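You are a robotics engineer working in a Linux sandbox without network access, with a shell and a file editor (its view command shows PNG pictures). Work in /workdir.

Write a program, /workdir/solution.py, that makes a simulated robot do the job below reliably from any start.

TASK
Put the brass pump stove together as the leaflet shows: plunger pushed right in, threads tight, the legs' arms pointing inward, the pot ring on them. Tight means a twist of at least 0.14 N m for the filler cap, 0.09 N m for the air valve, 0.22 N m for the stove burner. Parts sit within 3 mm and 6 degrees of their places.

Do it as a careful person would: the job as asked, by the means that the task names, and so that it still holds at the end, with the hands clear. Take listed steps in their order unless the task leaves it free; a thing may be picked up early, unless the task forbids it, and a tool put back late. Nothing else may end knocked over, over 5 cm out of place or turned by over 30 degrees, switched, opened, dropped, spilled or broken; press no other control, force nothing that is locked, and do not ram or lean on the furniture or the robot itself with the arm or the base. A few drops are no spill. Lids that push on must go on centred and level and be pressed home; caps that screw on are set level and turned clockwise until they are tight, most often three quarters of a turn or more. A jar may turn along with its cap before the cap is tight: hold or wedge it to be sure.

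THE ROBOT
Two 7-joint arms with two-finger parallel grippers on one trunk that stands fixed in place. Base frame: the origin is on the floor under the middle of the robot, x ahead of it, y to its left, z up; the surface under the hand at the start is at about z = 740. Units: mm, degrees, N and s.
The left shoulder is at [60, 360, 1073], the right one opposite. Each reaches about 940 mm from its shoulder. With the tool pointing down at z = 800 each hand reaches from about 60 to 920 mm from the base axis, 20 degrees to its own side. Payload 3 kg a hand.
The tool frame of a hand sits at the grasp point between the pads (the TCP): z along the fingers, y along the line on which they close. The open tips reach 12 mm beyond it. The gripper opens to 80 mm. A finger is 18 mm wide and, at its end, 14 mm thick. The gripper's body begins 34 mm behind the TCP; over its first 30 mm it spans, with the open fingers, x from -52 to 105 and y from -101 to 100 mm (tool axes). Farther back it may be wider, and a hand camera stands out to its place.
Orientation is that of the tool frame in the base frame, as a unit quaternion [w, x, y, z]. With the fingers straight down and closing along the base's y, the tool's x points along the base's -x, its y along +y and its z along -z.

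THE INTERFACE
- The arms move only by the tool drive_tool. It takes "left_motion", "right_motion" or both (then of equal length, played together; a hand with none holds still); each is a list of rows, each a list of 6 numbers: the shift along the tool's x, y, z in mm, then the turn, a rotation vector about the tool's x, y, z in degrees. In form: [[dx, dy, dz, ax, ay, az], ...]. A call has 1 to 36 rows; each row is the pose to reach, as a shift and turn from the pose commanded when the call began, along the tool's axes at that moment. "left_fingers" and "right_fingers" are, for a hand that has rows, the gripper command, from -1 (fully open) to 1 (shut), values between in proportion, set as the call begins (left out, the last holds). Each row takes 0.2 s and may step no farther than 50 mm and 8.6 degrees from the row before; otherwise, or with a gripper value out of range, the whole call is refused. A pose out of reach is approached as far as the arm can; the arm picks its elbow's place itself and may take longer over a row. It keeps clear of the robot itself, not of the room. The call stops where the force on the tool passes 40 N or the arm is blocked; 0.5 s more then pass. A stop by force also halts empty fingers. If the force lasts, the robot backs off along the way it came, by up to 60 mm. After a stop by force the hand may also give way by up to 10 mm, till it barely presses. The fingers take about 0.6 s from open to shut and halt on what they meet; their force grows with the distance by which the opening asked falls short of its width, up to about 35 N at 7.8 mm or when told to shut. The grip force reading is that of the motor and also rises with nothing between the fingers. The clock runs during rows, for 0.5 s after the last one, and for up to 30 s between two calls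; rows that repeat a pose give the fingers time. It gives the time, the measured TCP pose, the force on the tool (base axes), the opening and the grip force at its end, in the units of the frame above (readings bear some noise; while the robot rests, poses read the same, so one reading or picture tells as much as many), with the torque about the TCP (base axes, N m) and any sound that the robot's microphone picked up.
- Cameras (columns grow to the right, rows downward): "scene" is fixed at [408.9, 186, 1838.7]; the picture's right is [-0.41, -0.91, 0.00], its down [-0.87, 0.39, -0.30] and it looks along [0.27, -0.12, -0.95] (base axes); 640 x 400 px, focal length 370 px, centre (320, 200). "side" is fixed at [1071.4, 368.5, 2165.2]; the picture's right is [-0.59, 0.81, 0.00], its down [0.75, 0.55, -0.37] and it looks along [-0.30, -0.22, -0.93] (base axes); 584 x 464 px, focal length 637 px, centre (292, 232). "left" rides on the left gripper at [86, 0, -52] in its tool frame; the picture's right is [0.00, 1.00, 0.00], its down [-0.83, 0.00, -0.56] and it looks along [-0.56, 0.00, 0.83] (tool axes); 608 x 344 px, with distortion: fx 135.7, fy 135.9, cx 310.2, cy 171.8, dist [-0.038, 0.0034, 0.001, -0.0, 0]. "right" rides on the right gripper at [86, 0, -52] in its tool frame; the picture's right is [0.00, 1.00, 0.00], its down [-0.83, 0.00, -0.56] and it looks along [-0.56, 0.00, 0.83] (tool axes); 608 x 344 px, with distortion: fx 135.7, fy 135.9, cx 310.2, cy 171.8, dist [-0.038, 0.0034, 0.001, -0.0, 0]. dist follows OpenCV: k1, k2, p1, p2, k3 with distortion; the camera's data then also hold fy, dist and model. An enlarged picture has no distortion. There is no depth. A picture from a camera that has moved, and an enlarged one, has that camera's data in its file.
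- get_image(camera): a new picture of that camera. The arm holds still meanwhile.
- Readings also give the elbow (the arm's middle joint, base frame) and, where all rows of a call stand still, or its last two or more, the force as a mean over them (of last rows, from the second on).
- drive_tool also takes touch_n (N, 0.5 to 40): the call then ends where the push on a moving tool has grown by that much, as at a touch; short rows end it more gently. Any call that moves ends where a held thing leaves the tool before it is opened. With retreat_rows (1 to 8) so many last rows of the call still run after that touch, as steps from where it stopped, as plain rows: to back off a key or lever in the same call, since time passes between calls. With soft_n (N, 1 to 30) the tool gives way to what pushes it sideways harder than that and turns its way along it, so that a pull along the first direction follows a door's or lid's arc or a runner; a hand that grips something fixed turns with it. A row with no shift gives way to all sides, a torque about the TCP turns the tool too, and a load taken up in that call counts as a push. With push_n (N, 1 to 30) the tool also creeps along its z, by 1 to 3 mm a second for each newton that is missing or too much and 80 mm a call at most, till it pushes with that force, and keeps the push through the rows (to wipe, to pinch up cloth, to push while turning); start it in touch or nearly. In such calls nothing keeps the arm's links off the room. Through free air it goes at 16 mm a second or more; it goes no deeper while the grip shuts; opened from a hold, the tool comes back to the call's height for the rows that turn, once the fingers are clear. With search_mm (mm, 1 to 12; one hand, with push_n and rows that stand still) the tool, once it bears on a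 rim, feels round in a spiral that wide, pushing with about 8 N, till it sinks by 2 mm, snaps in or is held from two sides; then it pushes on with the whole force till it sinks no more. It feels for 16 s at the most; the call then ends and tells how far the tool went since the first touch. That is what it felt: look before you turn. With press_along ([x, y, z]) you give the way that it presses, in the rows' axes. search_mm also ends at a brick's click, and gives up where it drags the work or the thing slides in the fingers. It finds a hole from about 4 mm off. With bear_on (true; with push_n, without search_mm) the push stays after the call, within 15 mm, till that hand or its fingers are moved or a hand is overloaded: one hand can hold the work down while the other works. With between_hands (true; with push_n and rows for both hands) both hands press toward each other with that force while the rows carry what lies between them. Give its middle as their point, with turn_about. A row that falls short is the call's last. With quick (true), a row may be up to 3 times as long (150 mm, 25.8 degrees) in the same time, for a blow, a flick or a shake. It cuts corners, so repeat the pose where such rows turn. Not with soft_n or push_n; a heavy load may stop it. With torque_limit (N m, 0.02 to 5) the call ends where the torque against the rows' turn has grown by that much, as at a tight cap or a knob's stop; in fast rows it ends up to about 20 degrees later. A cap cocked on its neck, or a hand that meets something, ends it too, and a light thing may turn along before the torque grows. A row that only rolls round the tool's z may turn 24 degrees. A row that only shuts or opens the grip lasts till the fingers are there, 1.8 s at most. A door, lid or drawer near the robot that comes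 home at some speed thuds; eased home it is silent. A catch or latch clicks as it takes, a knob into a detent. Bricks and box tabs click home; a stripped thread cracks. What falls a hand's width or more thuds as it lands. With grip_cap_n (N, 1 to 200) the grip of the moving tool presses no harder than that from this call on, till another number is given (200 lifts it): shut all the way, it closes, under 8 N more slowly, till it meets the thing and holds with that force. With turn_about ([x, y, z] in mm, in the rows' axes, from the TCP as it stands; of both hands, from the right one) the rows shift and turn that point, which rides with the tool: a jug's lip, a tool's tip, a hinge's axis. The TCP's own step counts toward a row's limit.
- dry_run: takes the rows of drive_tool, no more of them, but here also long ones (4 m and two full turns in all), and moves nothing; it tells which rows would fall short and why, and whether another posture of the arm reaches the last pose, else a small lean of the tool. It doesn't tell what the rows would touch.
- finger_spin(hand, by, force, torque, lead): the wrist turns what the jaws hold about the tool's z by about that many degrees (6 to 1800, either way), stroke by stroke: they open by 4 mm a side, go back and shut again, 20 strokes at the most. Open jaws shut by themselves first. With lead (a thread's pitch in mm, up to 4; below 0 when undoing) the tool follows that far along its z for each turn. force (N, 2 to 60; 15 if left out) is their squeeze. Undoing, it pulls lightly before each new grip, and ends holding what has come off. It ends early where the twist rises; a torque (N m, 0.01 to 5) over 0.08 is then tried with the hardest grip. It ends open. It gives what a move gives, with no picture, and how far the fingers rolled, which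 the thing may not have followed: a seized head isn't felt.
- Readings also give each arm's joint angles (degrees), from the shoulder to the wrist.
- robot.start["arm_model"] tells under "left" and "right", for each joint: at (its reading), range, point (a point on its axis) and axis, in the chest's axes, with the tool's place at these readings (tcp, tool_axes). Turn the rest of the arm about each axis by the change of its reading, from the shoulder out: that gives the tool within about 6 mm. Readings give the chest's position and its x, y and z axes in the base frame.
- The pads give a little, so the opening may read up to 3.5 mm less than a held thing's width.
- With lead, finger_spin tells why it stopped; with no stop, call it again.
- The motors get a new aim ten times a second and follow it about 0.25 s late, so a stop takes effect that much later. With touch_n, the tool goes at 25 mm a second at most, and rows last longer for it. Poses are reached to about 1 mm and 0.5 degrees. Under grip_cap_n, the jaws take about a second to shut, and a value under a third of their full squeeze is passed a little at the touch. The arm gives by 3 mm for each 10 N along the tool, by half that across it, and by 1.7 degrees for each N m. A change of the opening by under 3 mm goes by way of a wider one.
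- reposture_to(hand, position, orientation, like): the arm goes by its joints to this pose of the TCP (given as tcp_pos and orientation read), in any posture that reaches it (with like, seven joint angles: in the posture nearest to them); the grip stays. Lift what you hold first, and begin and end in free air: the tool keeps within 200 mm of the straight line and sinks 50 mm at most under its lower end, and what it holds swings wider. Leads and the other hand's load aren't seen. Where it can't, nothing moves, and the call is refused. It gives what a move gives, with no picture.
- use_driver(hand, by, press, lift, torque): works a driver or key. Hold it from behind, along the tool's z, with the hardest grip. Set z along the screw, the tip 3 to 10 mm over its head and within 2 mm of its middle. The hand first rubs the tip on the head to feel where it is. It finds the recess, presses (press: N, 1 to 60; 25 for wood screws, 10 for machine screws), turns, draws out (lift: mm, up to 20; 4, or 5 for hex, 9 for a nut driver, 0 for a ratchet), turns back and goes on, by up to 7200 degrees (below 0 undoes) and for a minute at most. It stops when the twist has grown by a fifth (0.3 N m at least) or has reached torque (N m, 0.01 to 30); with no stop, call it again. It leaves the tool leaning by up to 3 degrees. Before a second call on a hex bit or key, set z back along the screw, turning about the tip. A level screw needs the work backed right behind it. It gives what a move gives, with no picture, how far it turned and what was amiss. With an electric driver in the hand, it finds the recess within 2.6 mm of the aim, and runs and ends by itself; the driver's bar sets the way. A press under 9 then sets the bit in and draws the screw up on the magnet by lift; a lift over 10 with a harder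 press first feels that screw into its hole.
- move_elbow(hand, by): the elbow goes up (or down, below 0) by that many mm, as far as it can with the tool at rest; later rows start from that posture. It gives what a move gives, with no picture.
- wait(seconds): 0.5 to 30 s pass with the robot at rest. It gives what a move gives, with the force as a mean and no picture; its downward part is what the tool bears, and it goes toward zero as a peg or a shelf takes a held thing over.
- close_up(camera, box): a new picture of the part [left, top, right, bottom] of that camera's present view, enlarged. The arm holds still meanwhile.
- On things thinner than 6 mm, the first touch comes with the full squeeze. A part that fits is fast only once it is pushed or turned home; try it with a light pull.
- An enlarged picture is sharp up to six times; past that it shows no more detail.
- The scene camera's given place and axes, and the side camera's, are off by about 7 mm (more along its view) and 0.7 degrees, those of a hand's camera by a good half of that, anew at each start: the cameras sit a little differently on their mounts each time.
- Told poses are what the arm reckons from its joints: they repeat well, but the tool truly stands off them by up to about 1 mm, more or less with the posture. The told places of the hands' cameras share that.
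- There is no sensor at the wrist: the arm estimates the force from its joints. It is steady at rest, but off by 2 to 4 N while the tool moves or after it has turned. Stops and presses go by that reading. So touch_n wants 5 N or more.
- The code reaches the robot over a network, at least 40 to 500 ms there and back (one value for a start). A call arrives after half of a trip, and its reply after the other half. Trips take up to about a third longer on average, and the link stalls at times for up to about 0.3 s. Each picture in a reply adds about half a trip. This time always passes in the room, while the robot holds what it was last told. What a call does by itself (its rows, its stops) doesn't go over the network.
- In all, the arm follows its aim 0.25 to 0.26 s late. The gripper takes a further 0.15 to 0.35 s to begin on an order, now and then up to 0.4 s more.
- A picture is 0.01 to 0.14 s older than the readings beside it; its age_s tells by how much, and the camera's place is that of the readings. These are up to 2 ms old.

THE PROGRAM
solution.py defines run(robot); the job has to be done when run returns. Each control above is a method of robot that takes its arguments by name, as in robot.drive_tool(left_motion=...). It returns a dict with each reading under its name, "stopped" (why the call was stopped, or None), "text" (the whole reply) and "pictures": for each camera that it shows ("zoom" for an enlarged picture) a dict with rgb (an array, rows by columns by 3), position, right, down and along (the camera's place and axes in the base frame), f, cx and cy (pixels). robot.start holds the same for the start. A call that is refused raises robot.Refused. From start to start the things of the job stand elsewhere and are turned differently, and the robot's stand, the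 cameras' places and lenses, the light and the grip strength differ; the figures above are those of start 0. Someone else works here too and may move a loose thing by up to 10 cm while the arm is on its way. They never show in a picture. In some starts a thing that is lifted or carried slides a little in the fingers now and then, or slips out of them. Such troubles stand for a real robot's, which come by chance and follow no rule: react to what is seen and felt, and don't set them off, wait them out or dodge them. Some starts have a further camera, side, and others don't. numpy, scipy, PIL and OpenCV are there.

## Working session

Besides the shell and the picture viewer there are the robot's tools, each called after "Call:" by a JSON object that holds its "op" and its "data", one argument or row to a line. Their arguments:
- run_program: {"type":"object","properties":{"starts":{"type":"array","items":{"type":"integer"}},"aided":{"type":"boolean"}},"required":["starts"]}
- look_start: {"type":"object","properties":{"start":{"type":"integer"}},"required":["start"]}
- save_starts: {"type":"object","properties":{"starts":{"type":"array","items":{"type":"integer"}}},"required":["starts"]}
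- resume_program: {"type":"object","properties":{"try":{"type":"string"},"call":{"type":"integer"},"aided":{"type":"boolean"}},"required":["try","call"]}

Start 0 reads:
time_s: 0.0
left_tcp_pos: [502.3, 191.4, 1030.4]
left_orientation: [0.0, 0.001, 1.0, 0.0]
left_ft_force: [0.0, 0.0, 0.0]
left_torque: [0.0, 0.0, 0.0]
left_grip_width: 80.1
left_finger_force: 0.1
left_joint angles: [14.8, -10.0, 5.9, 136.2, 1.3, 53.7, 19.8]
left_elbow: [83.0, 345.1, 1398.1]
right_tcp_pos: [578.5, -252.8, 1093.2]
right_orientation: [0.0, 0.0, 1.0, 0.0]
right_ft_force: [0.0, 0.0, 0.0]
right_torque: [0.0, 0.0, 0.0]
right_grip_width: 80.1
right_finger_force: 0.1
right_joint angles: [6.8, -4.0, 4.8, 119.9, 0.4, 64.1, 11.4]
right_elbow: [119.1, -346.1, 1394.0]
chest position: [0.0, -0.0, 1073.0]
chest axes: [[1.0, -0.0002, 0.0], [0.0002, 1.0, 0.0], [0.0, 0.0, 1.0]]
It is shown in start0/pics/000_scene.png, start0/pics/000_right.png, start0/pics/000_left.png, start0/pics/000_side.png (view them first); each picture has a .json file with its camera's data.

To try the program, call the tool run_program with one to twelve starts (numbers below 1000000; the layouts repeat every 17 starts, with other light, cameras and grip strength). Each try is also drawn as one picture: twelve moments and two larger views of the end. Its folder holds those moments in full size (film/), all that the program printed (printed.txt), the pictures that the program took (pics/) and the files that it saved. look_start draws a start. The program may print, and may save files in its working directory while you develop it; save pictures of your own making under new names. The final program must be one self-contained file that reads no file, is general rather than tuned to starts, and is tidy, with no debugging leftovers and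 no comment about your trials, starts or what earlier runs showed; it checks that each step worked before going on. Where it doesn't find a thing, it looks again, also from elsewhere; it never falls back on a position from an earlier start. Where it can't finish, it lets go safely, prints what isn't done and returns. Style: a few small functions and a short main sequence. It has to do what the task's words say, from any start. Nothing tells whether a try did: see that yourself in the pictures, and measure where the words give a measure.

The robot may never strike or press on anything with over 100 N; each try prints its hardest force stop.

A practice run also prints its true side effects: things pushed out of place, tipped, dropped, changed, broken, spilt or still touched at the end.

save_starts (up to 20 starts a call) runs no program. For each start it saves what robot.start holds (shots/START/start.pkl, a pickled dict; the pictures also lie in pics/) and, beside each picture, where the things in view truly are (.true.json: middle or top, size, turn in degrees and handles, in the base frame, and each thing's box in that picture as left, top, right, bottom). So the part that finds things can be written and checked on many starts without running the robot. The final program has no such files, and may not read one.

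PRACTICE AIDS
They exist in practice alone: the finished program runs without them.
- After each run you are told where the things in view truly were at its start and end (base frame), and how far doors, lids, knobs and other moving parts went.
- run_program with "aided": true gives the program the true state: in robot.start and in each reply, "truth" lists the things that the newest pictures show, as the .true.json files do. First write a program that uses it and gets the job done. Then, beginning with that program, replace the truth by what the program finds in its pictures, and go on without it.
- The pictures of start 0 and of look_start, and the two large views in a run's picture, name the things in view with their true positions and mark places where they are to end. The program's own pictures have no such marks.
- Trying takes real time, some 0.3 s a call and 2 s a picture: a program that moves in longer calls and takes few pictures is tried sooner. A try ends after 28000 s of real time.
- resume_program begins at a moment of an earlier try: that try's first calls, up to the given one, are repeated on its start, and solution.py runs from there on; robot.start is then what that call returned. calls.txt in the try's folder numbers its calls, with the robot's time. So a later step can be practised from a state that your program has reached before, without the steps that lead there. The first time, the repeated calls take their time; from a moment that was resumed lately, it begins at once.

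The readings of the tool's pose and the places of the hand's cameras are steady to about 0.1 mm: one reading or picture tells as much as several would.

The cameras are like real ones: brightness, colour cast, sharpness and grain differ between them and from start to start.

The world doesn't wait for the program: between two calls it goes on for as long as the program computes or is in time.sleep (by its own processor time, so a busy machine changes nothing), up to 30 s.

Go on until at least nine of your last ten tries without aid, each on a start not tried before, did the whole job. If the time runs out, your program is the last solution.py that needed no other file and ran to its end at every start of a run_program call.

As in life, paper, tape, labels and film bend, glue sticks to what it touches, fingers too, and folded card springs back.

```bash
cd /workdir; ls -laR . | head -50; cat start0/pics/*.json; nproc; free -g; python3 -V; pip list 2>/dev/null
```

```text
.:
total 16
drwxr-xr-x  4 agent agent 4096 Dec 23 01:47 .
drwxr-xr-x 22 root  root  4096 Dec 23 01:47 ..
drwxr-xr-x  2 agent agent 4096 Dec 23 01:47 pics
drwxr-xr-x  3 agent agent 4096 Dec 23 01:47 start0

./pics:
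total 8
drwxr-xr-x 2 agent agent 4096 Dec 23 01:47 .
drwxr-xr-x 4 agent agent 4096 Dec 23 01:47 ..

./start0:
total 12
drwxr-xr-x 3 agent agent 4096 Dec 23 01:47 .
drwxr-xr-x 4 agent agent 4096 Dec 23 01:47 ..
drwxr-xr-x 2 agent agent 4096 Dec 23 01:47 pics

./start0/pics:
total 1368
drwxr-xr-x 2 agent agent   4096 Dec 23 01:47 .
drwxr-xr-x 3 agent agent   4096 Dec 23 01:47 ..
-rw-r--r-- 1 agent agent    266 Jan  1  1970 000_left.json
-rw-r--r-- 1 agent agent 288098 Jan  1  1970 000_left.png
-rw-r--r-- 1 agent agent    268 Jan  1  1970 000_right.json
-rw-r--r-- 1 agent agent 237233 Jan  1  1970 000_right.png
-rw-r--r-- 1 agent agent    196 Jan  1  1970 000_scene.json
-rw-r--r-- 1 agent agent 390697 Jan  1  1970 000_scene.png
-rw-r--r-- 1 agent agent    195 Jan  1  1970 000_side.json
-rw-r--r-- 1 agent agent 453970 Jan  1  1970 000_side.png
{"position": [415.6, 191.5, 1082.9], "right": [0.001, 1.0, 0.0002], "down": [0.827, -0.0009, 0.5621], "along": [0.5621, -0.0004, -0.8271], "f": 135.7, "cx": 310.2, "cy": 171.8, "fy": 135.9, "dist": [-0.038, 0.0034, 0.001, -0.0, 0], "model": "radial", "age_s": 0.031}{"position": [491.2, -252.8, 1145.9], "right": [0.0004, 1.0, 0.0003], "down": [0.8269, -0.0005, 0.5623], "along": [0.5623, -0.0001, -0.8269], "f": 135.7, "cx": 310.2, "cy": 171.8, "fy": 135.9, "dist": [-0.038, 0.0034, 0.001, -0.0, 0], "model": "radial", "age_s": 0.03}{"position": [408.9, 186.0, 1838.7], "right": [-0.4097, -0.9122, 0.0], "down": [-0.8706, 0.391, -0.2987], "along": [0.2725, -0.1224, -0.9544], "f": 369.9, "cx": 320.0, "cy": 200.0, "age_s": 0.023}{"position": [1071.4, 368.5, 2165.2], "right": [-0.5922, 0.8058, 0.0], "down": [0.7483, 0.55, -0.3709], "along": [-0.2989, -0.2197, -0.9287], "f": 637.4, "cx": 292.0, "cy": 232.0, "age_s": 0.051}2
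               total        used        free      shared  buff/cache   available
Mem:               3           0           3           0           0           3
Swap:              0           0           0
Python 3.13.15
```

View /workdir/start0/pics/000_scene.png

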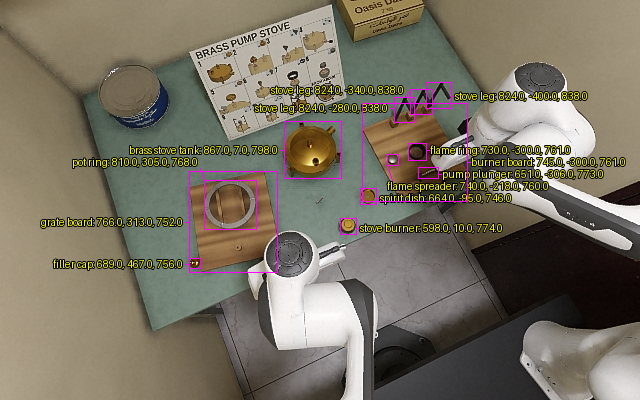

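View /workdir/start0/pics/000_side.png

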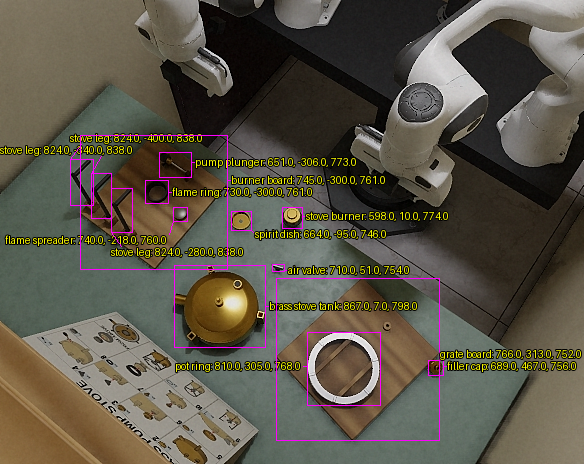

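View /workdir/start0/pics/000_left.png

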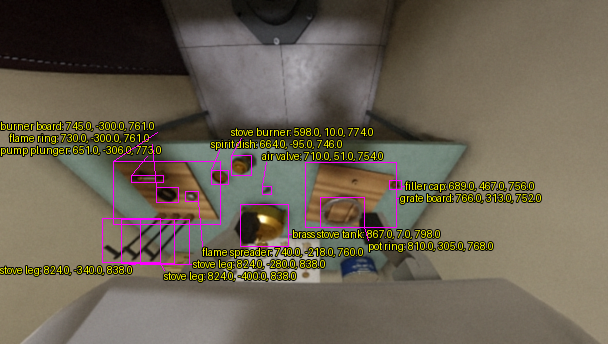

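View /workdir/start0/pics/000_right.png

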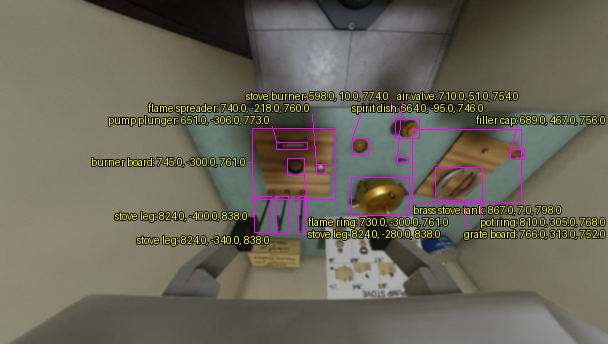

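Call:
{"op": "save_starts", "data": {
  "starts": [0,1,2,3,4,5,6,7,8,9,10,11,12,13,14,15,16]
}}

```text
shots/0: start.pkl, pics/000_scene.true.json, pics/000_right.true.json, pics/000_left.true.json, pics/000_side.true.json
shots/1: start.pkl, pics/000_scene.true.json, pics/000_right.true.json, pics/000_left.true.json, pics/000_side.true.json
shots/2: start.pkl, pics/000_scene.true.json, pics/000_right.true.json, pics/000_left.true.json, pics/000_side.true.json
shots/3: start.pkl, pics/000_scene.true.json, pics/000_right.true.json, pics/000_left.true.json, pics/000_side.true.json
shots/4: start.pkl, pics/000_scene.true.json, pics/000_right.true.json, pics/000_left.true.json, pics/000_side.true.json
shots/5: start.pkl, pics/000_scene.true.json, pics/000_right.true.json, pics/000_left.true.json, pics/000_side.true.json
shots/6: start.pkl, pics/000_scene.true.json, pics/000_right.true.json, pics/000_left.true.json, pics/000_side.true.json
shots/7: start.pkl, pics/000_scene.true.json, pics/000_right.true.json, pics/000_left.true.json, pics/000_side.true.json
shots/8: start.pkl, pics/000_scene.true.json, pics/000_right.true.json, pics/000_left.true.json, pics/000_side.true.json
shots/9: start.pkl, pics/000_scene.true.json, pics/000_right.true.json, pics/000_left.true.json, pics/000_side.true.json
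shots/10: start.pkl, pics/000_scene.true.json, pics/000_right.true.json, pics/000_left.true.json, pics/000_side.true.json
shots/11: start.pkl, pics/000_scene.true.json, pics/000_right.true.json, pics/000_left.true.json, pics/000_side.true.json
shots/12: start.pkl, pics/000_scene.true.json, pics/000_right.true.json, pics/000_left.true.json
shots/13: start.pkl, pics/000_scene.true.json, pics/000_right.true.json, pics/000_left.true.json, pics/000_side.true.json
shots/14: start.pkl, pics/000_scene.true.json, pics/000_right.true.json, pics/000_left.true.json, pics/000_side.true.json
shots/15: start.pkl, pics/000_scene.true.json, pics/000_right.true.json, pics/000_left.true.json, pics/000_side.true.json
shots/16: start.pkl, pics/000_scene.true.json, pics/000_right.true.json, pics/000_left.true.json, pics/000_side.true.json
```

```bash
cd /workdir; cat > solution.py <<'E'
import numpy as np
from PIL import Image
def run(robot):
    print(robot.start.keys())
    print(robot.start['text'])
    print(robot.start['arm_model'])
    print(robot.start.get('truth'))
    for i,(c,b) in enumerate([('scene',[180,0,350,145]),('scene',[195,30,275,95]),('scene',[260,10,345,75]),('scene',[205,75,290,140]),('scene',[265,55,350,120]),('scene',[275,110,355,185]),('scene',[355,75,475,210]),('scene',[180,165,290,275]),('side',[165,255,275,355]),('side',[60,130,230,270]),('side',[220,190,320,285]),('side',[20,320,260,464])]):
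        r=robot.close_up(camera=c,box=b)
        print(r.keys(), r['text'])
        print({k:(v.shape if k=='rgb' else v) for k,v in r['pictures']['zoom'].items()})
E
```

```text
(no output)
```

Call:
{"op": "run_program", "data": {
  "starts": [0],
  "aided": true
}}

```text
start 0: the program ran to its end; ended at 4 s after 12 calls; force stops 0; side effects: none; picture: runs/002_start0/film.png
truly, at the start (base frame, mm): brass stove tank middle [867.0, 7.0, 798.0], turned -66.0 degrees; pump plunger middle [651.0, -306.0, 773.0], turned -180.0 degrees; spirit dish middle [664.0, -95.0, 746.0], turned -141.0 degrees; flame ring middle [730.0, -300.0, 761.0], turned -90.0 degrees; flame spreader middle [740.0, -218.0, 760.0], turned 99.0 degrees; stove leg middle [824.0, -280.0, 838.0], turned 0.0 degrees; stove leg middle [824.0, -340.0, 838.0], turned 0.0 degrees; stove leg middle [824.0, -400.0, 838.0], turned 0.0 degrees; pot ring middle [810.0, 305.0, 768.0], turned -101.0 degrees; filler cap middle [689.0, 467.0, 756.0], turned -123.0 degrees; air valve middle [710.0, 51.0, 754.0], turned 109.0 degrees; stove burner middle [598.0, 10.0, 774.0], turned 166.0 degrees; burner board middle [745.0, -300.0, 761.0], turned -90.0 degrees; grate board middle [766.0, 313.0, 752.0], turned -101.0 degrees
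truly, at the end (base frame, mm): brass stove tank middle [867.0, 7.0, 798.0], turned -66.0 degrees; pump plunger middle [651.0, -306.0, 773.0], turned -180.0 degrees; spirit dish middle [664.0, -95.0, 746.0], turned -141.0 degrees; flame ring middle [730.0, -300.0, 761.0], turned -90.0 degrees; flame spreader middle [740.0, -218.0, 760.0], turned 99.0 degrees; stove leg middle [824.0, -280.0, 838.0], turned 0.0 degrees; stove leg middle [824.0, -340.0, 838.0], turned 0.0 degrees; stove leg middle [824.0, -400.0, 838.0], turned 0.0 degrees; pot ring middle [810.0, 305.0, 768.0], turned -101.0 degrees; filler cap middle [689.0, 467.0, 756.0], turned -123.0 degrees; air valve middle [710.0, 51.0, 754.0], turned 109.0 degrees; stove burner middle [598.0, 10.0, 774.0], turned 166.0 degrees; burner board middle [745.0, -300.0, 761.0], turned -90.0 degrees; grate board middle [766.0, 313.0, 752.0], turned -101.0 degrees
f': 1973.0, 'cx': 346.7, 'cy': 480.0, 'age_s': 0.042, 'rgb': (400, 640, 3)}
dict_keys(['stopped', 'text', '2.96 times; it has an f, cx and cy of its own', 'truth', 'pictures']) 2.96 times; it has an f, cx and cy of its own
{'position': array([ 408.9,  186. , 1838.7]), 'right': array([-0.4097, -0.9122,  0.    ]), 'down': array([-0.8706,  0.391 , -0.2987]), 'along': array([ 0.2725, -0.1224, -0.9544]), 'f': 1096.1, 'cx': 38.5, 'cy': 370.4, 'age_s': 0.039, 'rgb': (400, 640, 3)}
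dict_keys(['stopped', 'text', '3.64 times; it has an f, cx and cy of its own', 'truth', 'pictures']) 3.64 times; it has an f, cx and cy of its own
{'position': array([ 408.9,  186. , 1838.7]), 'right': array([-0.4097, -0.9122,  0.    ]), 'down': array([-0.8706,  0.391 , -0.2987]), 'along': array([ 0.2725, -0.1224, -0.9544]), 'f': 1345.3, 'cx': 629.1, 'cy': 127.3, 'age_s': 0.049, 'rgb': (400, 640, 3)}
dict_keys(['stopped', 'text', '4.64 times; it has an f, cx and cy of its own', 'truth', 'pictures']) 4.64 times; it has an f, cx and cy of its own
{'position': array([1071.4,  368.5, 2165.2]), 'right': array([-0.5922,  0.8058,  0.    ]), 'down': array([ 0.7483,  0.55  , -0.3709]), 'along': array([-0.2989, -0.2197, -0.9287]), 'f': 2957.6, 'cx': 626.1, 'cy': -106.7, 'age_s': 0.04, 'rgb': (464, 584, 3)}
dict_keys(['stopped', 'text', '3.31 times; it has an f, cx and cy of its own', 'truth', 'pictures']) 3.31 times; it has an f, cx and cy of its own
{'position': array([1071.4,  368.5, 2165.2]), 'right': array([-0.5922,  0.8058,  0.    ]), 'down': array([ 0.7483,  0.55  , -0.3709]), 'along': array([-0.2989, -0.2197, -0.9287]), 'f': 2112.6, 'cx': 779.2, 'cy': 338.1, 'age_s': 0.027, 'rgb': (464, 584, 3)}
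dict_keys(['stopped', 'text', '4.88 times; it has an f, cx and cy of its own', 'truth', 'pictures']) 4.88 times; it has an f, cx and cy of its own
{'position': array([1071.4,  368.5, 2165.2]), 'right': array([-0.5922,  0.8058,  0.    ]), 'down': array([ 0.7483,  0.55  , -0.3709]), 'along': array([-0.2989, -0.2197, -0.9287]), 'f': 3113.3, 'cx': 399.5, 'cy': 205.1, 'age_s': 0.038, 'rgb': (464, 584, 3)}
dict_keys(['stopped', 'text', '2.43 times; it has an f, cx and cy of its own', 'truth', 'pictures']) 2.43 times; it has an f, cx and cy of its own
{'position': array([1071.4,  368.5, 2165.2]), 'right': array([-0.5922,  0.8058,  0.    ]), 'down': array([ 0.7483,  0.55  , -0.3709]), 'along': array([-0.2989, -0.2197, -0.9287]), 'f': 1551.0, 'cx': 661.9, 'cy': -100.5, 'age_s': 0.035, 'rgb': (464, 584, 3)}
```

```bash
cd /workdir; ls -R runs | head -60; head -c 9000 runs/002_start0/printed.txt; cat runs/002_start0/calls.txt; ls shots/0/pics
```

```text
runs:
002_start0

runs/002_start0:
calls.txt
film
film.png
pics
printed.txt
solution.py

runs/002_start0/film:
00_0s.png
01_0s.png
02_0s.png
03_0s.png
04_0s.png
05_0s.png
06_4s.png
07_4s.png
08_4s.png
09_4s.png
10_4s.png
11_4s.png

runs/002_start0/pics:
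000_left.json
000_left.png
000_right.json
000_right.png
000_scene.json
000_scene.png
000_side.json
000_side.png
001_zoom.json
001_zoom.png
002_zoom.json
002_zoom.png
003_zoom.json
003_zoom.png
004_zoom.json
004_zoom.png
005_zoom.json
005_zoom.png
006_zoom.json
006_zoom.png
007_zoom.json
007_zoom.png
008_zoom.json
008_zoom.png
009_zoom.json
009_zoom.png
010_zoom.json
010_zoom.png
011_zoom.json
011_zoom.png
012_zoom.json
012_zoom.png
dict_keys(['stopped', 'text', 'time_s', 'left_tcp_pos', 'left_orientation', 'left_ft_force', 'left_torque', 'left_grip_width', 'left_finger_force', 'left_joint angles', 'left_elbow', 'right_tcp_pos', 'right_orientation', 'right_ft_force', 'right_torque', 'right_grip_width', 'right_finger_force', 'right_joint angles', 'right_elbow', 'chest position', 'chest axes', 'truth', 'pictures', 'arm_model'])
time_s: 0.0
left_tcp_pos: [502.3, 191.4, 1030.4]
left_orientation: [0.0, 0.001, 1.0, 0.0]
left_ft_force: [0.0, 0.0, 0.0]
left_torque: [0.0, 0.0, 0.0]
left_grip_width: 80.1
left_finger_force: 0.1
left_joint angles: [14.8, -10.0, 5.9, 136.2, 1.3, 53.7, 19.8]
left_elbow: [83.0, 345.1, 1398.1]
right_tcp_pos: [578.5, -252.8, 1093.2]
right_orientation: [0.0, 0.0, 1.0, 0.0]
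right_ft_force: [0.0, 0.0, 0.0]
right_torque: [0.0, 0.0, 0.0]
right_grip_width: 80.1
right_finger_force: 0.1
right_joint angles: [6.8, -4.0, 4.8, 119.9, 0.4, 64.1, 11.4]
right_elbow: [119.1, -346.1, 1394.0]
chest position: [0.0, -0.0, 1073.0]
chest axes: [[1.0, -0.0002, 0.0], [0.0002, 1.0, 0.0], [0.0, 0.0, 1.0]]
{'left': {'at': [14.83, -9.99, 5.9, 136.24, 1.3, 53.7, 19.82], 'range': [[-164.0, 164.0], [-99.0, 99.0], [-164.0, 164.0], [6.0, 174.0], [-164.0, 164.0], [-33.0, 179.0], [-209.0, 119.0]], 'point': [[60.0, 360.0, 0.0], [60.0, 360.0, 0.0], [7.0, 374.0, 311.2], [83.0, 345.1, 325.4], [419.3, 221.5, 164.6], [419.3, 221.5, 164.6], [502.0, 191.5, 57.6]], 'axis': [[0.0, 0.0, -1.0], [0.256, 0.9667, 0.0], [0.1676, -0.0444, -0.9848], [0.3525, 0.9356, 0.0178], [-0.7579, 0.2743, 0.592], [0.34, 0.9404, -0.0004], [0.0, 0.0004, 1.0]], 'slides': [False, False, False, False, False, False, False], 'tcp': [502.0, 191.5, -42.4], 'tool_axes': [[-1.0, 0.001, 0.0], [0.001, 1.0, -0.0004], [0.0, -0.0004, -1.0]]}, 'right': {'at': [6.82, -4.02, 4.78, 119.93, 0.37, 64.08, 11.45], 'range': [[-164.0, 164.0], [-99.0, 99.0], [-164.0, 164.0], [6.0, 174.0], [-164.0, 164.0], [-33.0, 179.0], [-209.0, 119.0]], 'point': [[60.0, -360.0, 0.0], [60.0, -360.0, 0.0], [38.0, -362.6, 315.2], [118.6, -346.1, 321.0], [492.4, -270.0, 227.3], [492.4, -270.0, 227.3], [578.6, -252.5, 120.2]], 'axis': [[0.0, 0.0, 1.0], [-0.1187, 0.9929, 0.0], [-0.0696, -0.0083, 0.9975], [-0.2009, 0.9796, -0.0058], [0.8815, 0.1782, -0.4373], [-0.1981, 0.9802, 0.0], [-0.0002, 0.0, -1.0]], 'slides': [False, False, False, False, False, False, False], 'tcp': [578.6, -252.5, 20.2], 'tool_axes': [[-1.0, 0.0004, 0.0002], [0.0004, 1.0, 0.0], [-0.0002, 0.0, -1.0]]}}
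[{'name': 'brass stove tank', 'centre': [867.0, 7.0, 798.0], 'size': [205.0, 175.0, 116.0], 'yaw': -66.0, 'tilt': 0, 'foot_top_z': [740.0, 856.0]}, {'name': 'pump plunger', 'centre': [651.0, -306.0, 773.0], 'size': [22.0, 22.0, 91.0], 'yaw': -180.0, 'tilt': 90, 'foot_top_z': [761.0, 785.0]}, {'name': 'spirit dish', 'centre': [664.0, -95.0, 746.0], 'size': [48.0, 48.0, 12.0], 'yaw': -141.0, 'tilt': 0, 'foot_top_z': [740.0, 752.0]}, {'name': 'flame ring', 'centre': [730.0, -300.0, 761.0], 'size': [55.0, 55.0, 18.0], 'yaw': -90.0, 'tilt': 0, 'foot_top_z': [752.0, 770.0]}, {'name': 'flame spreader', 'centre': [740.0, -218.0, 760.0], 'size': [32.0, 32.0, 17.0], 'yaw': 99.0, 'tilt': 0, 'foot_top_z': [752.0, 769.0]}, {'name': 'stove leg', 'centre': [824.0, -280.0, 838.0], 'size': [54.0, 7.0, 173.0], 'yaw': 0.0, 'tilt': 2, 'foot_top_z': [750.0, 925.0]}, {'name': 'stove leg', 'centre': [824.0, -340.0, 838.0], 'size': [54.0, 7.0, 173.0], 'yaw': 0.0, 'tilt': 2, 'foot_top_z': [750.0, 925.0]}, {'name': 'stove leg', 'centre': [824.0, -400.0, 838.0], 'size': [54.0, 7.0, 173.0], 'yaw': 0.0, 'tilt': 2, 'foot_top_z': [750.0, 925.0]}, {'name': 'pot ring', 'centre': [810.0, 305.0, 768.0], 'size': [156.0, 156.0, 13.0], 'yaw': -101.0, 'tilt': 0, 'foot_top_z': [762.0, 775.0]}, {'name': 'filler cap', 'centre': [689.0, 467.0, 756.0], 'size': [30.0, 30.0, 22.0], 'yaw': -123.0, 'tilt': 28, 'foot_top_z': [738.0, 775.0]}, {'name': 'air valve', 'centre': [710.0, 51.0, 754.0], 'size': [28.0, 12.0, 28.0], 'yaw': 109.0, 'tilt': 0, 'foot_top_z': [740.0, 768.0]}, {'name': 'stove burner', 'centre': [598.0, 10.0, 774.0], 'size': [48.0, 48.0, 68.0], 'yaw': 166.0, 'tilt': 0, 'foot_top_z': [740.0, 808.0]}, {'name': 'burner board', 'centre': [745.0, -300.0, 761.0], 'size': [240.0, 270.0, 42.0], 'yaw': -90.0, 'tilt':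 0, 'foot_top_z': [740.0, 782.0]}, {'name': 'grate board', 'centre': [766.0, 313.0, 752.0], 'size': [240.0, 270.0, 24.0], 'yaw': -101.0, 'tilt': 0, 'foot_top_z': [740.0, 764.0]}]
dict_keys(['stopped', 'text', '2.76 times; it has an f, cx and cy of its own', 'truth', 'pictures']) 2.76 times; it has an f, cx and cy of its own
{'position': array([ 408.9,  186. , 1838.7]), 'right': array([-0.4097, -0.9122,  0.    ]), 'down': array([-0.8706,  0.391 , -0.2987]), 'along': array([ 0.2725, -0.1224, -0.9544]), 'f': 1020.5, 'cx': 471.7, 'cy': 551.7, 'age_s': 0.03, 'rgb': (400, 640, 3)}
dict_keys(['stopped', 'text', '6.15 times; it has an f, cx and cy of its own', 'truth', 'pictures']) 6.15 times; it has an f, cx and cy of its own
{'position': array([ 408.9,  186. , 1838.7]), 'right': array([-0.4097, -0.9122,  0.    ]), 'down': array([-0.8706,  0.391 , -0.2987]), 'along': array([ 0.2725, -0.1224, -0.9544]), 'f': 2276.6, 'cx': 843.1, 'cy': 1046.2, 'age_s': 0.037, 'rgb': (400, 640, 3)}
dict_keys(['stopped', 'text', '6.15 times; it has an f, cx and cy of its own', 'truth', 'pictures']) 6.15 times; it has an f, cx and cy of its own
{'position': array([ 408.9,  186. , 1838.7]), 'right': array([-0.4097, -0.9122,  0.    ]), 'down': array([-0.8706,  0.391 , -0.2987]), 'along': array([ 0.2725, -0.1224, -0.9544]), 'f': 2276.6, 'cx': 427.7, 'cy': 1169.2, 'age_s': 0.031, 'rgb': (400, 640, 3)}
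dict_keys(['stopped', 'text', '6.15 times; it has an f, cx and cy of its own', 'truth', 'pictures']) 6.15 times; it has an f, cx and cy of its own
{'position': array([ 408.9,  186. , 1838.7]), 'right': array([-0.4097, -0.9122,  0.    ]), 'down': array([-0.8706,  0.391 , -0.2987]), 'along': array([ 0.2725, -0.1224, -0.9544]), 'f': 2276.6, 'cx': 766.2, 'cy': 769.2, 'age_s': 0.048, 'rgb': (400, 640, 3)}
dict_keys(['stopped', 'text', '6.15 times; it has an f, cx and cy of its own', 'truth', 'pictures']) 6.15 times; it has an f, cx and cy of its own
{'position': array([ 408.9,  186. , 1838.7]), 'right': array([-0.4097, -0.9122,  0.    ]), 'down': array([-0.8706,  0.391 , -0.2987]), 'along': array([ 0.2725, -0.1224, -0.9544]), 'f': 2276.6, 'cx': 396.9, 'cy': 892.3, 'age_s': 0.035, 'rgb': (400, 640, 3)}
dict_keys(['stopped', 'text', '5.33 times; it has an f, cx and cy of its own', 'truth', 'pictures']) 5.33 times; it has an f, cx and cy of its own
{'position': array([ 408.9,  186. , 1838.7]), 'right': array([-0.4097, -0.9122,  0.    ]), 'down': array([-0.8706,  0.391 , -0.2987]), 'along': array([ 0.2725, -0.1224, -0.9544]), 'f': 1973.0, 'cx': 346.7, 'cy': 480.0, 'age_s': 0.042, 'rgb': (400, 640, 3)}
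dict_keys(['stopped', 'text', '2.96 times; it has an f, cx and cy of its own', 'truth', 'pictures']) 2.96 times; it has an f, cx and cy of its own
{'position': array([ 408.9,  186. , 1838.7]), 'right': array([-0.4097, -0.9122,  0.    ]), 'down': array([-0.8706,  0.391 , -0.2987]), 'along': array([ 0.2725, -0.1224, -0.9544]), 'f': 1096.1, 'cx': 38.5, 'cy': 370.4, 'age_s': 0.039, 'rgb': (400, 640, 3)}
dict_keys(['stopped', 'text', '3.64 times; it has an f, cx and cy of its own', 'truth', 'pictures']) 3.64 times; it has an f, cx and cy of its own
{'position': array([ 408.9,  186. , 1838.7]), 'right': array([-0.4097, -0.9122,  0.    ]), 'down': array([-0.8706,  0.391 , -0.2987]), 'along': array([ 0.2725, -0.1224, -0.9544]), 'f': 1345.3, 'cx': 629.1, 'cy': 127.3, 'age_s': 0.049, 'rgb': (400, 640, 3)}
dict_keys(['stopped', 'text', '4.64 times; it has an f, cx and cy of its own', 'truth', 'pictures']) 4.64 times; it has an f, cx and cy of its own
{'position': array([1071.4,  368.5, 2165.2]), 'right': array([-0.5922,  0.8058,  0.    ]), 'down': array([ 0.7483,  0.55  , -0.3709]), 'along': array([-0.2989, -0.2197, -0.9287]), 'f': 2957.6, 'cx': 626.1, 'cy': -106.7, 'age_s': 0.04, 'rgb': (464, 584, 3)}
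dict_keys(['stopped', 'text', '3.31 times; it has an f, cx and cy of its own', 'truth', 'pictures']) 3.31 times; it has an f, cx and cy of its own
{'position': array([1071.4,  368.5, 2165.2]), 'right': array([-0.5922,  0.8058,  0.    ]), 'down': array([ 0.7483,  0.55  , -0.3709]), 'along': array([-0.2989, -0.2197, -0.9287]), 'f': 2112.6, 'cx': 779.2, 'cy': 338.1, 'age_s': 0.027, 'rgb': (464, 584, 3)}
dict_keys(['stopped', 'text', '4.88 times; it has an f, cx and cy of its own', 'truth', 'pictures']) 4.88 times; it has an f, cx and cy of its own
{'position': array([1071.4,  368.5, 2165.2]), 'right': array([-0.5922,  0.8058,  0.    ]), 'down': array([ 0.7483,  0.55  , -0.3709]), 'along': array([-0.2989, -0.2197, -0.9287]), 'f': 3113.3, 'cx': 399.5, 'cy': 205.1, 'age_s': 0.038, 'rgb': (464, 584, 3)}
dict_keys(['stopped', 'text', '2.43 times; it has an f, cx and cy of its own1 0.1 s close_up
2 0.5 s close_up
3 0.8 s close_up
4 1.2 s close_up
5 1.5 s close_up
6 1.9 s close_up
7 2.2 s close_up
8 2.5 s close_up
9 2.8 s close_up
10 3.1 s close_up
11 3.5 s close_up
12 3.8 s close_up
000_left.json
000_left.png
000_left.true.json
000_right.json
000_right.png
000_right.true.json
000_scene.json
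000_scene.png
000_scene.true.json
000_side.json
000_side.png
000_side.true.json
```

View /workdir/runs/002_start0/film.png

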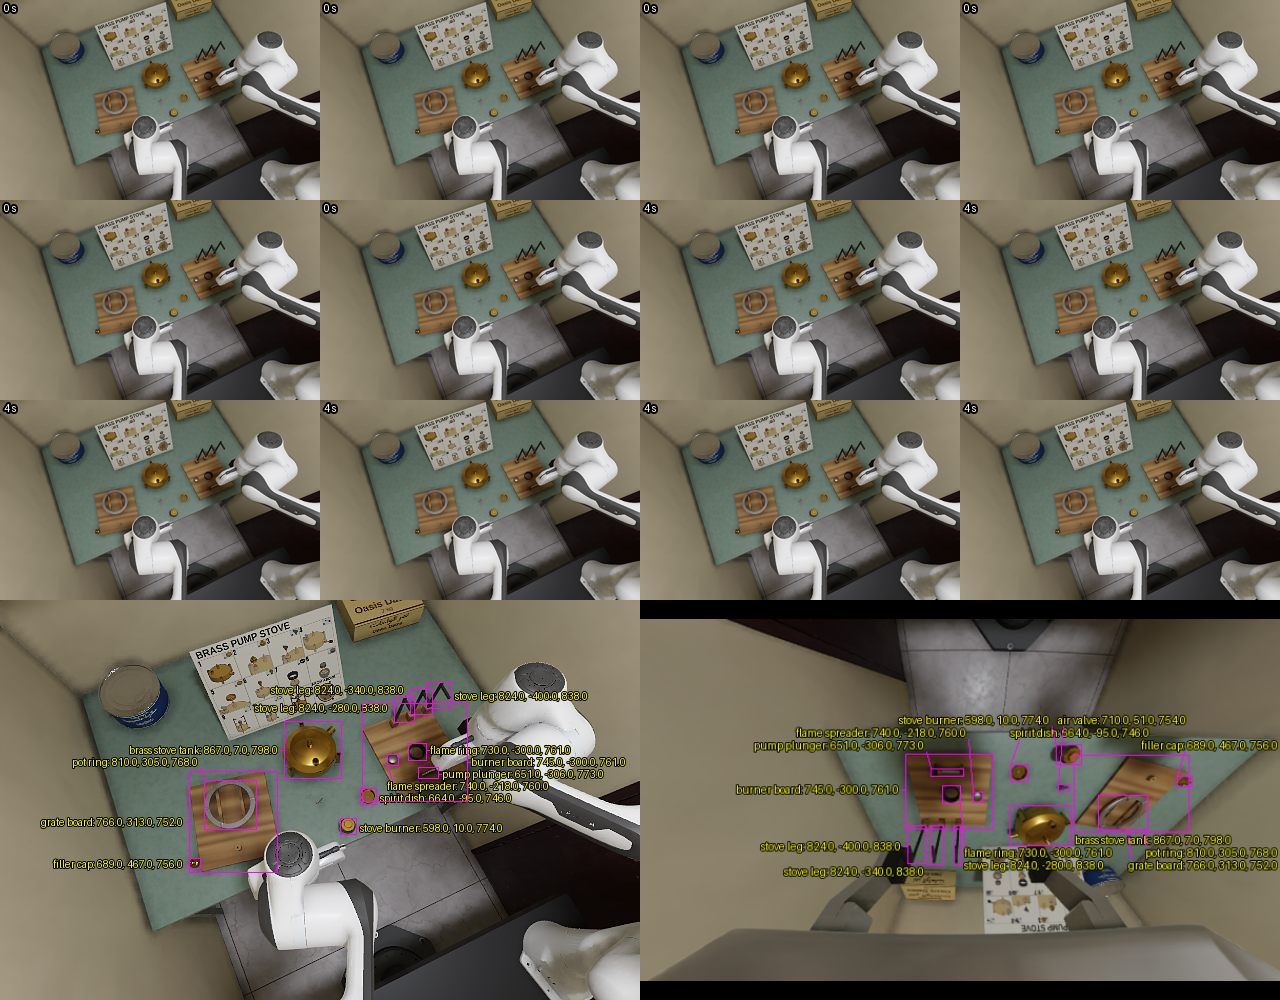

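```bash
cd /workdir; mkdir -p v; cat > mont.py <<'E'
import sys
from PIL import Image, ImageDraw
def mont(files,out,cols=2,scale=1.0,label=True):
    ims=[Image.open(f).convert('RGB') if isinstance(f,str) else Image.fromarray(f) for f in files]
    ims=[i.resize((int(i.width*scale),int(i.height*scale)),Image.LANCZOS) for i in ims]
    w=max(i.width for i in ims);h=max(i.height for i in ims)
    rows=(len(ims)+cols-1)//cols
    M=Image.new('RGB',(w*cols,h*rows))
    for k,i in enumerate(ims):
        M.paste(i,((k%cols)*w,(k//cols)*h))
        if label and isinstance(files[k],str): ImageDraw.Draw(M).text(((k%cols)*w+2,(k//cols)*h+2),files[k][-34:],fill=(255,255,0))
    M.save(out)
if __name__=='__main__':
    mont(sys.argv[4:],sys.argv[1],int(sys.argv[2]),float(sys.argv[3]))
E
p=runs/002_start0/pics; python3 mont.py v/a.png 2 1.2 $p/00[2-5]_zoom.png; python3 mont.py v/b.png 3 1 $p/00[6-9]_zoom.png $p/01[01]_zoom.png
```

```text
(no output)
```

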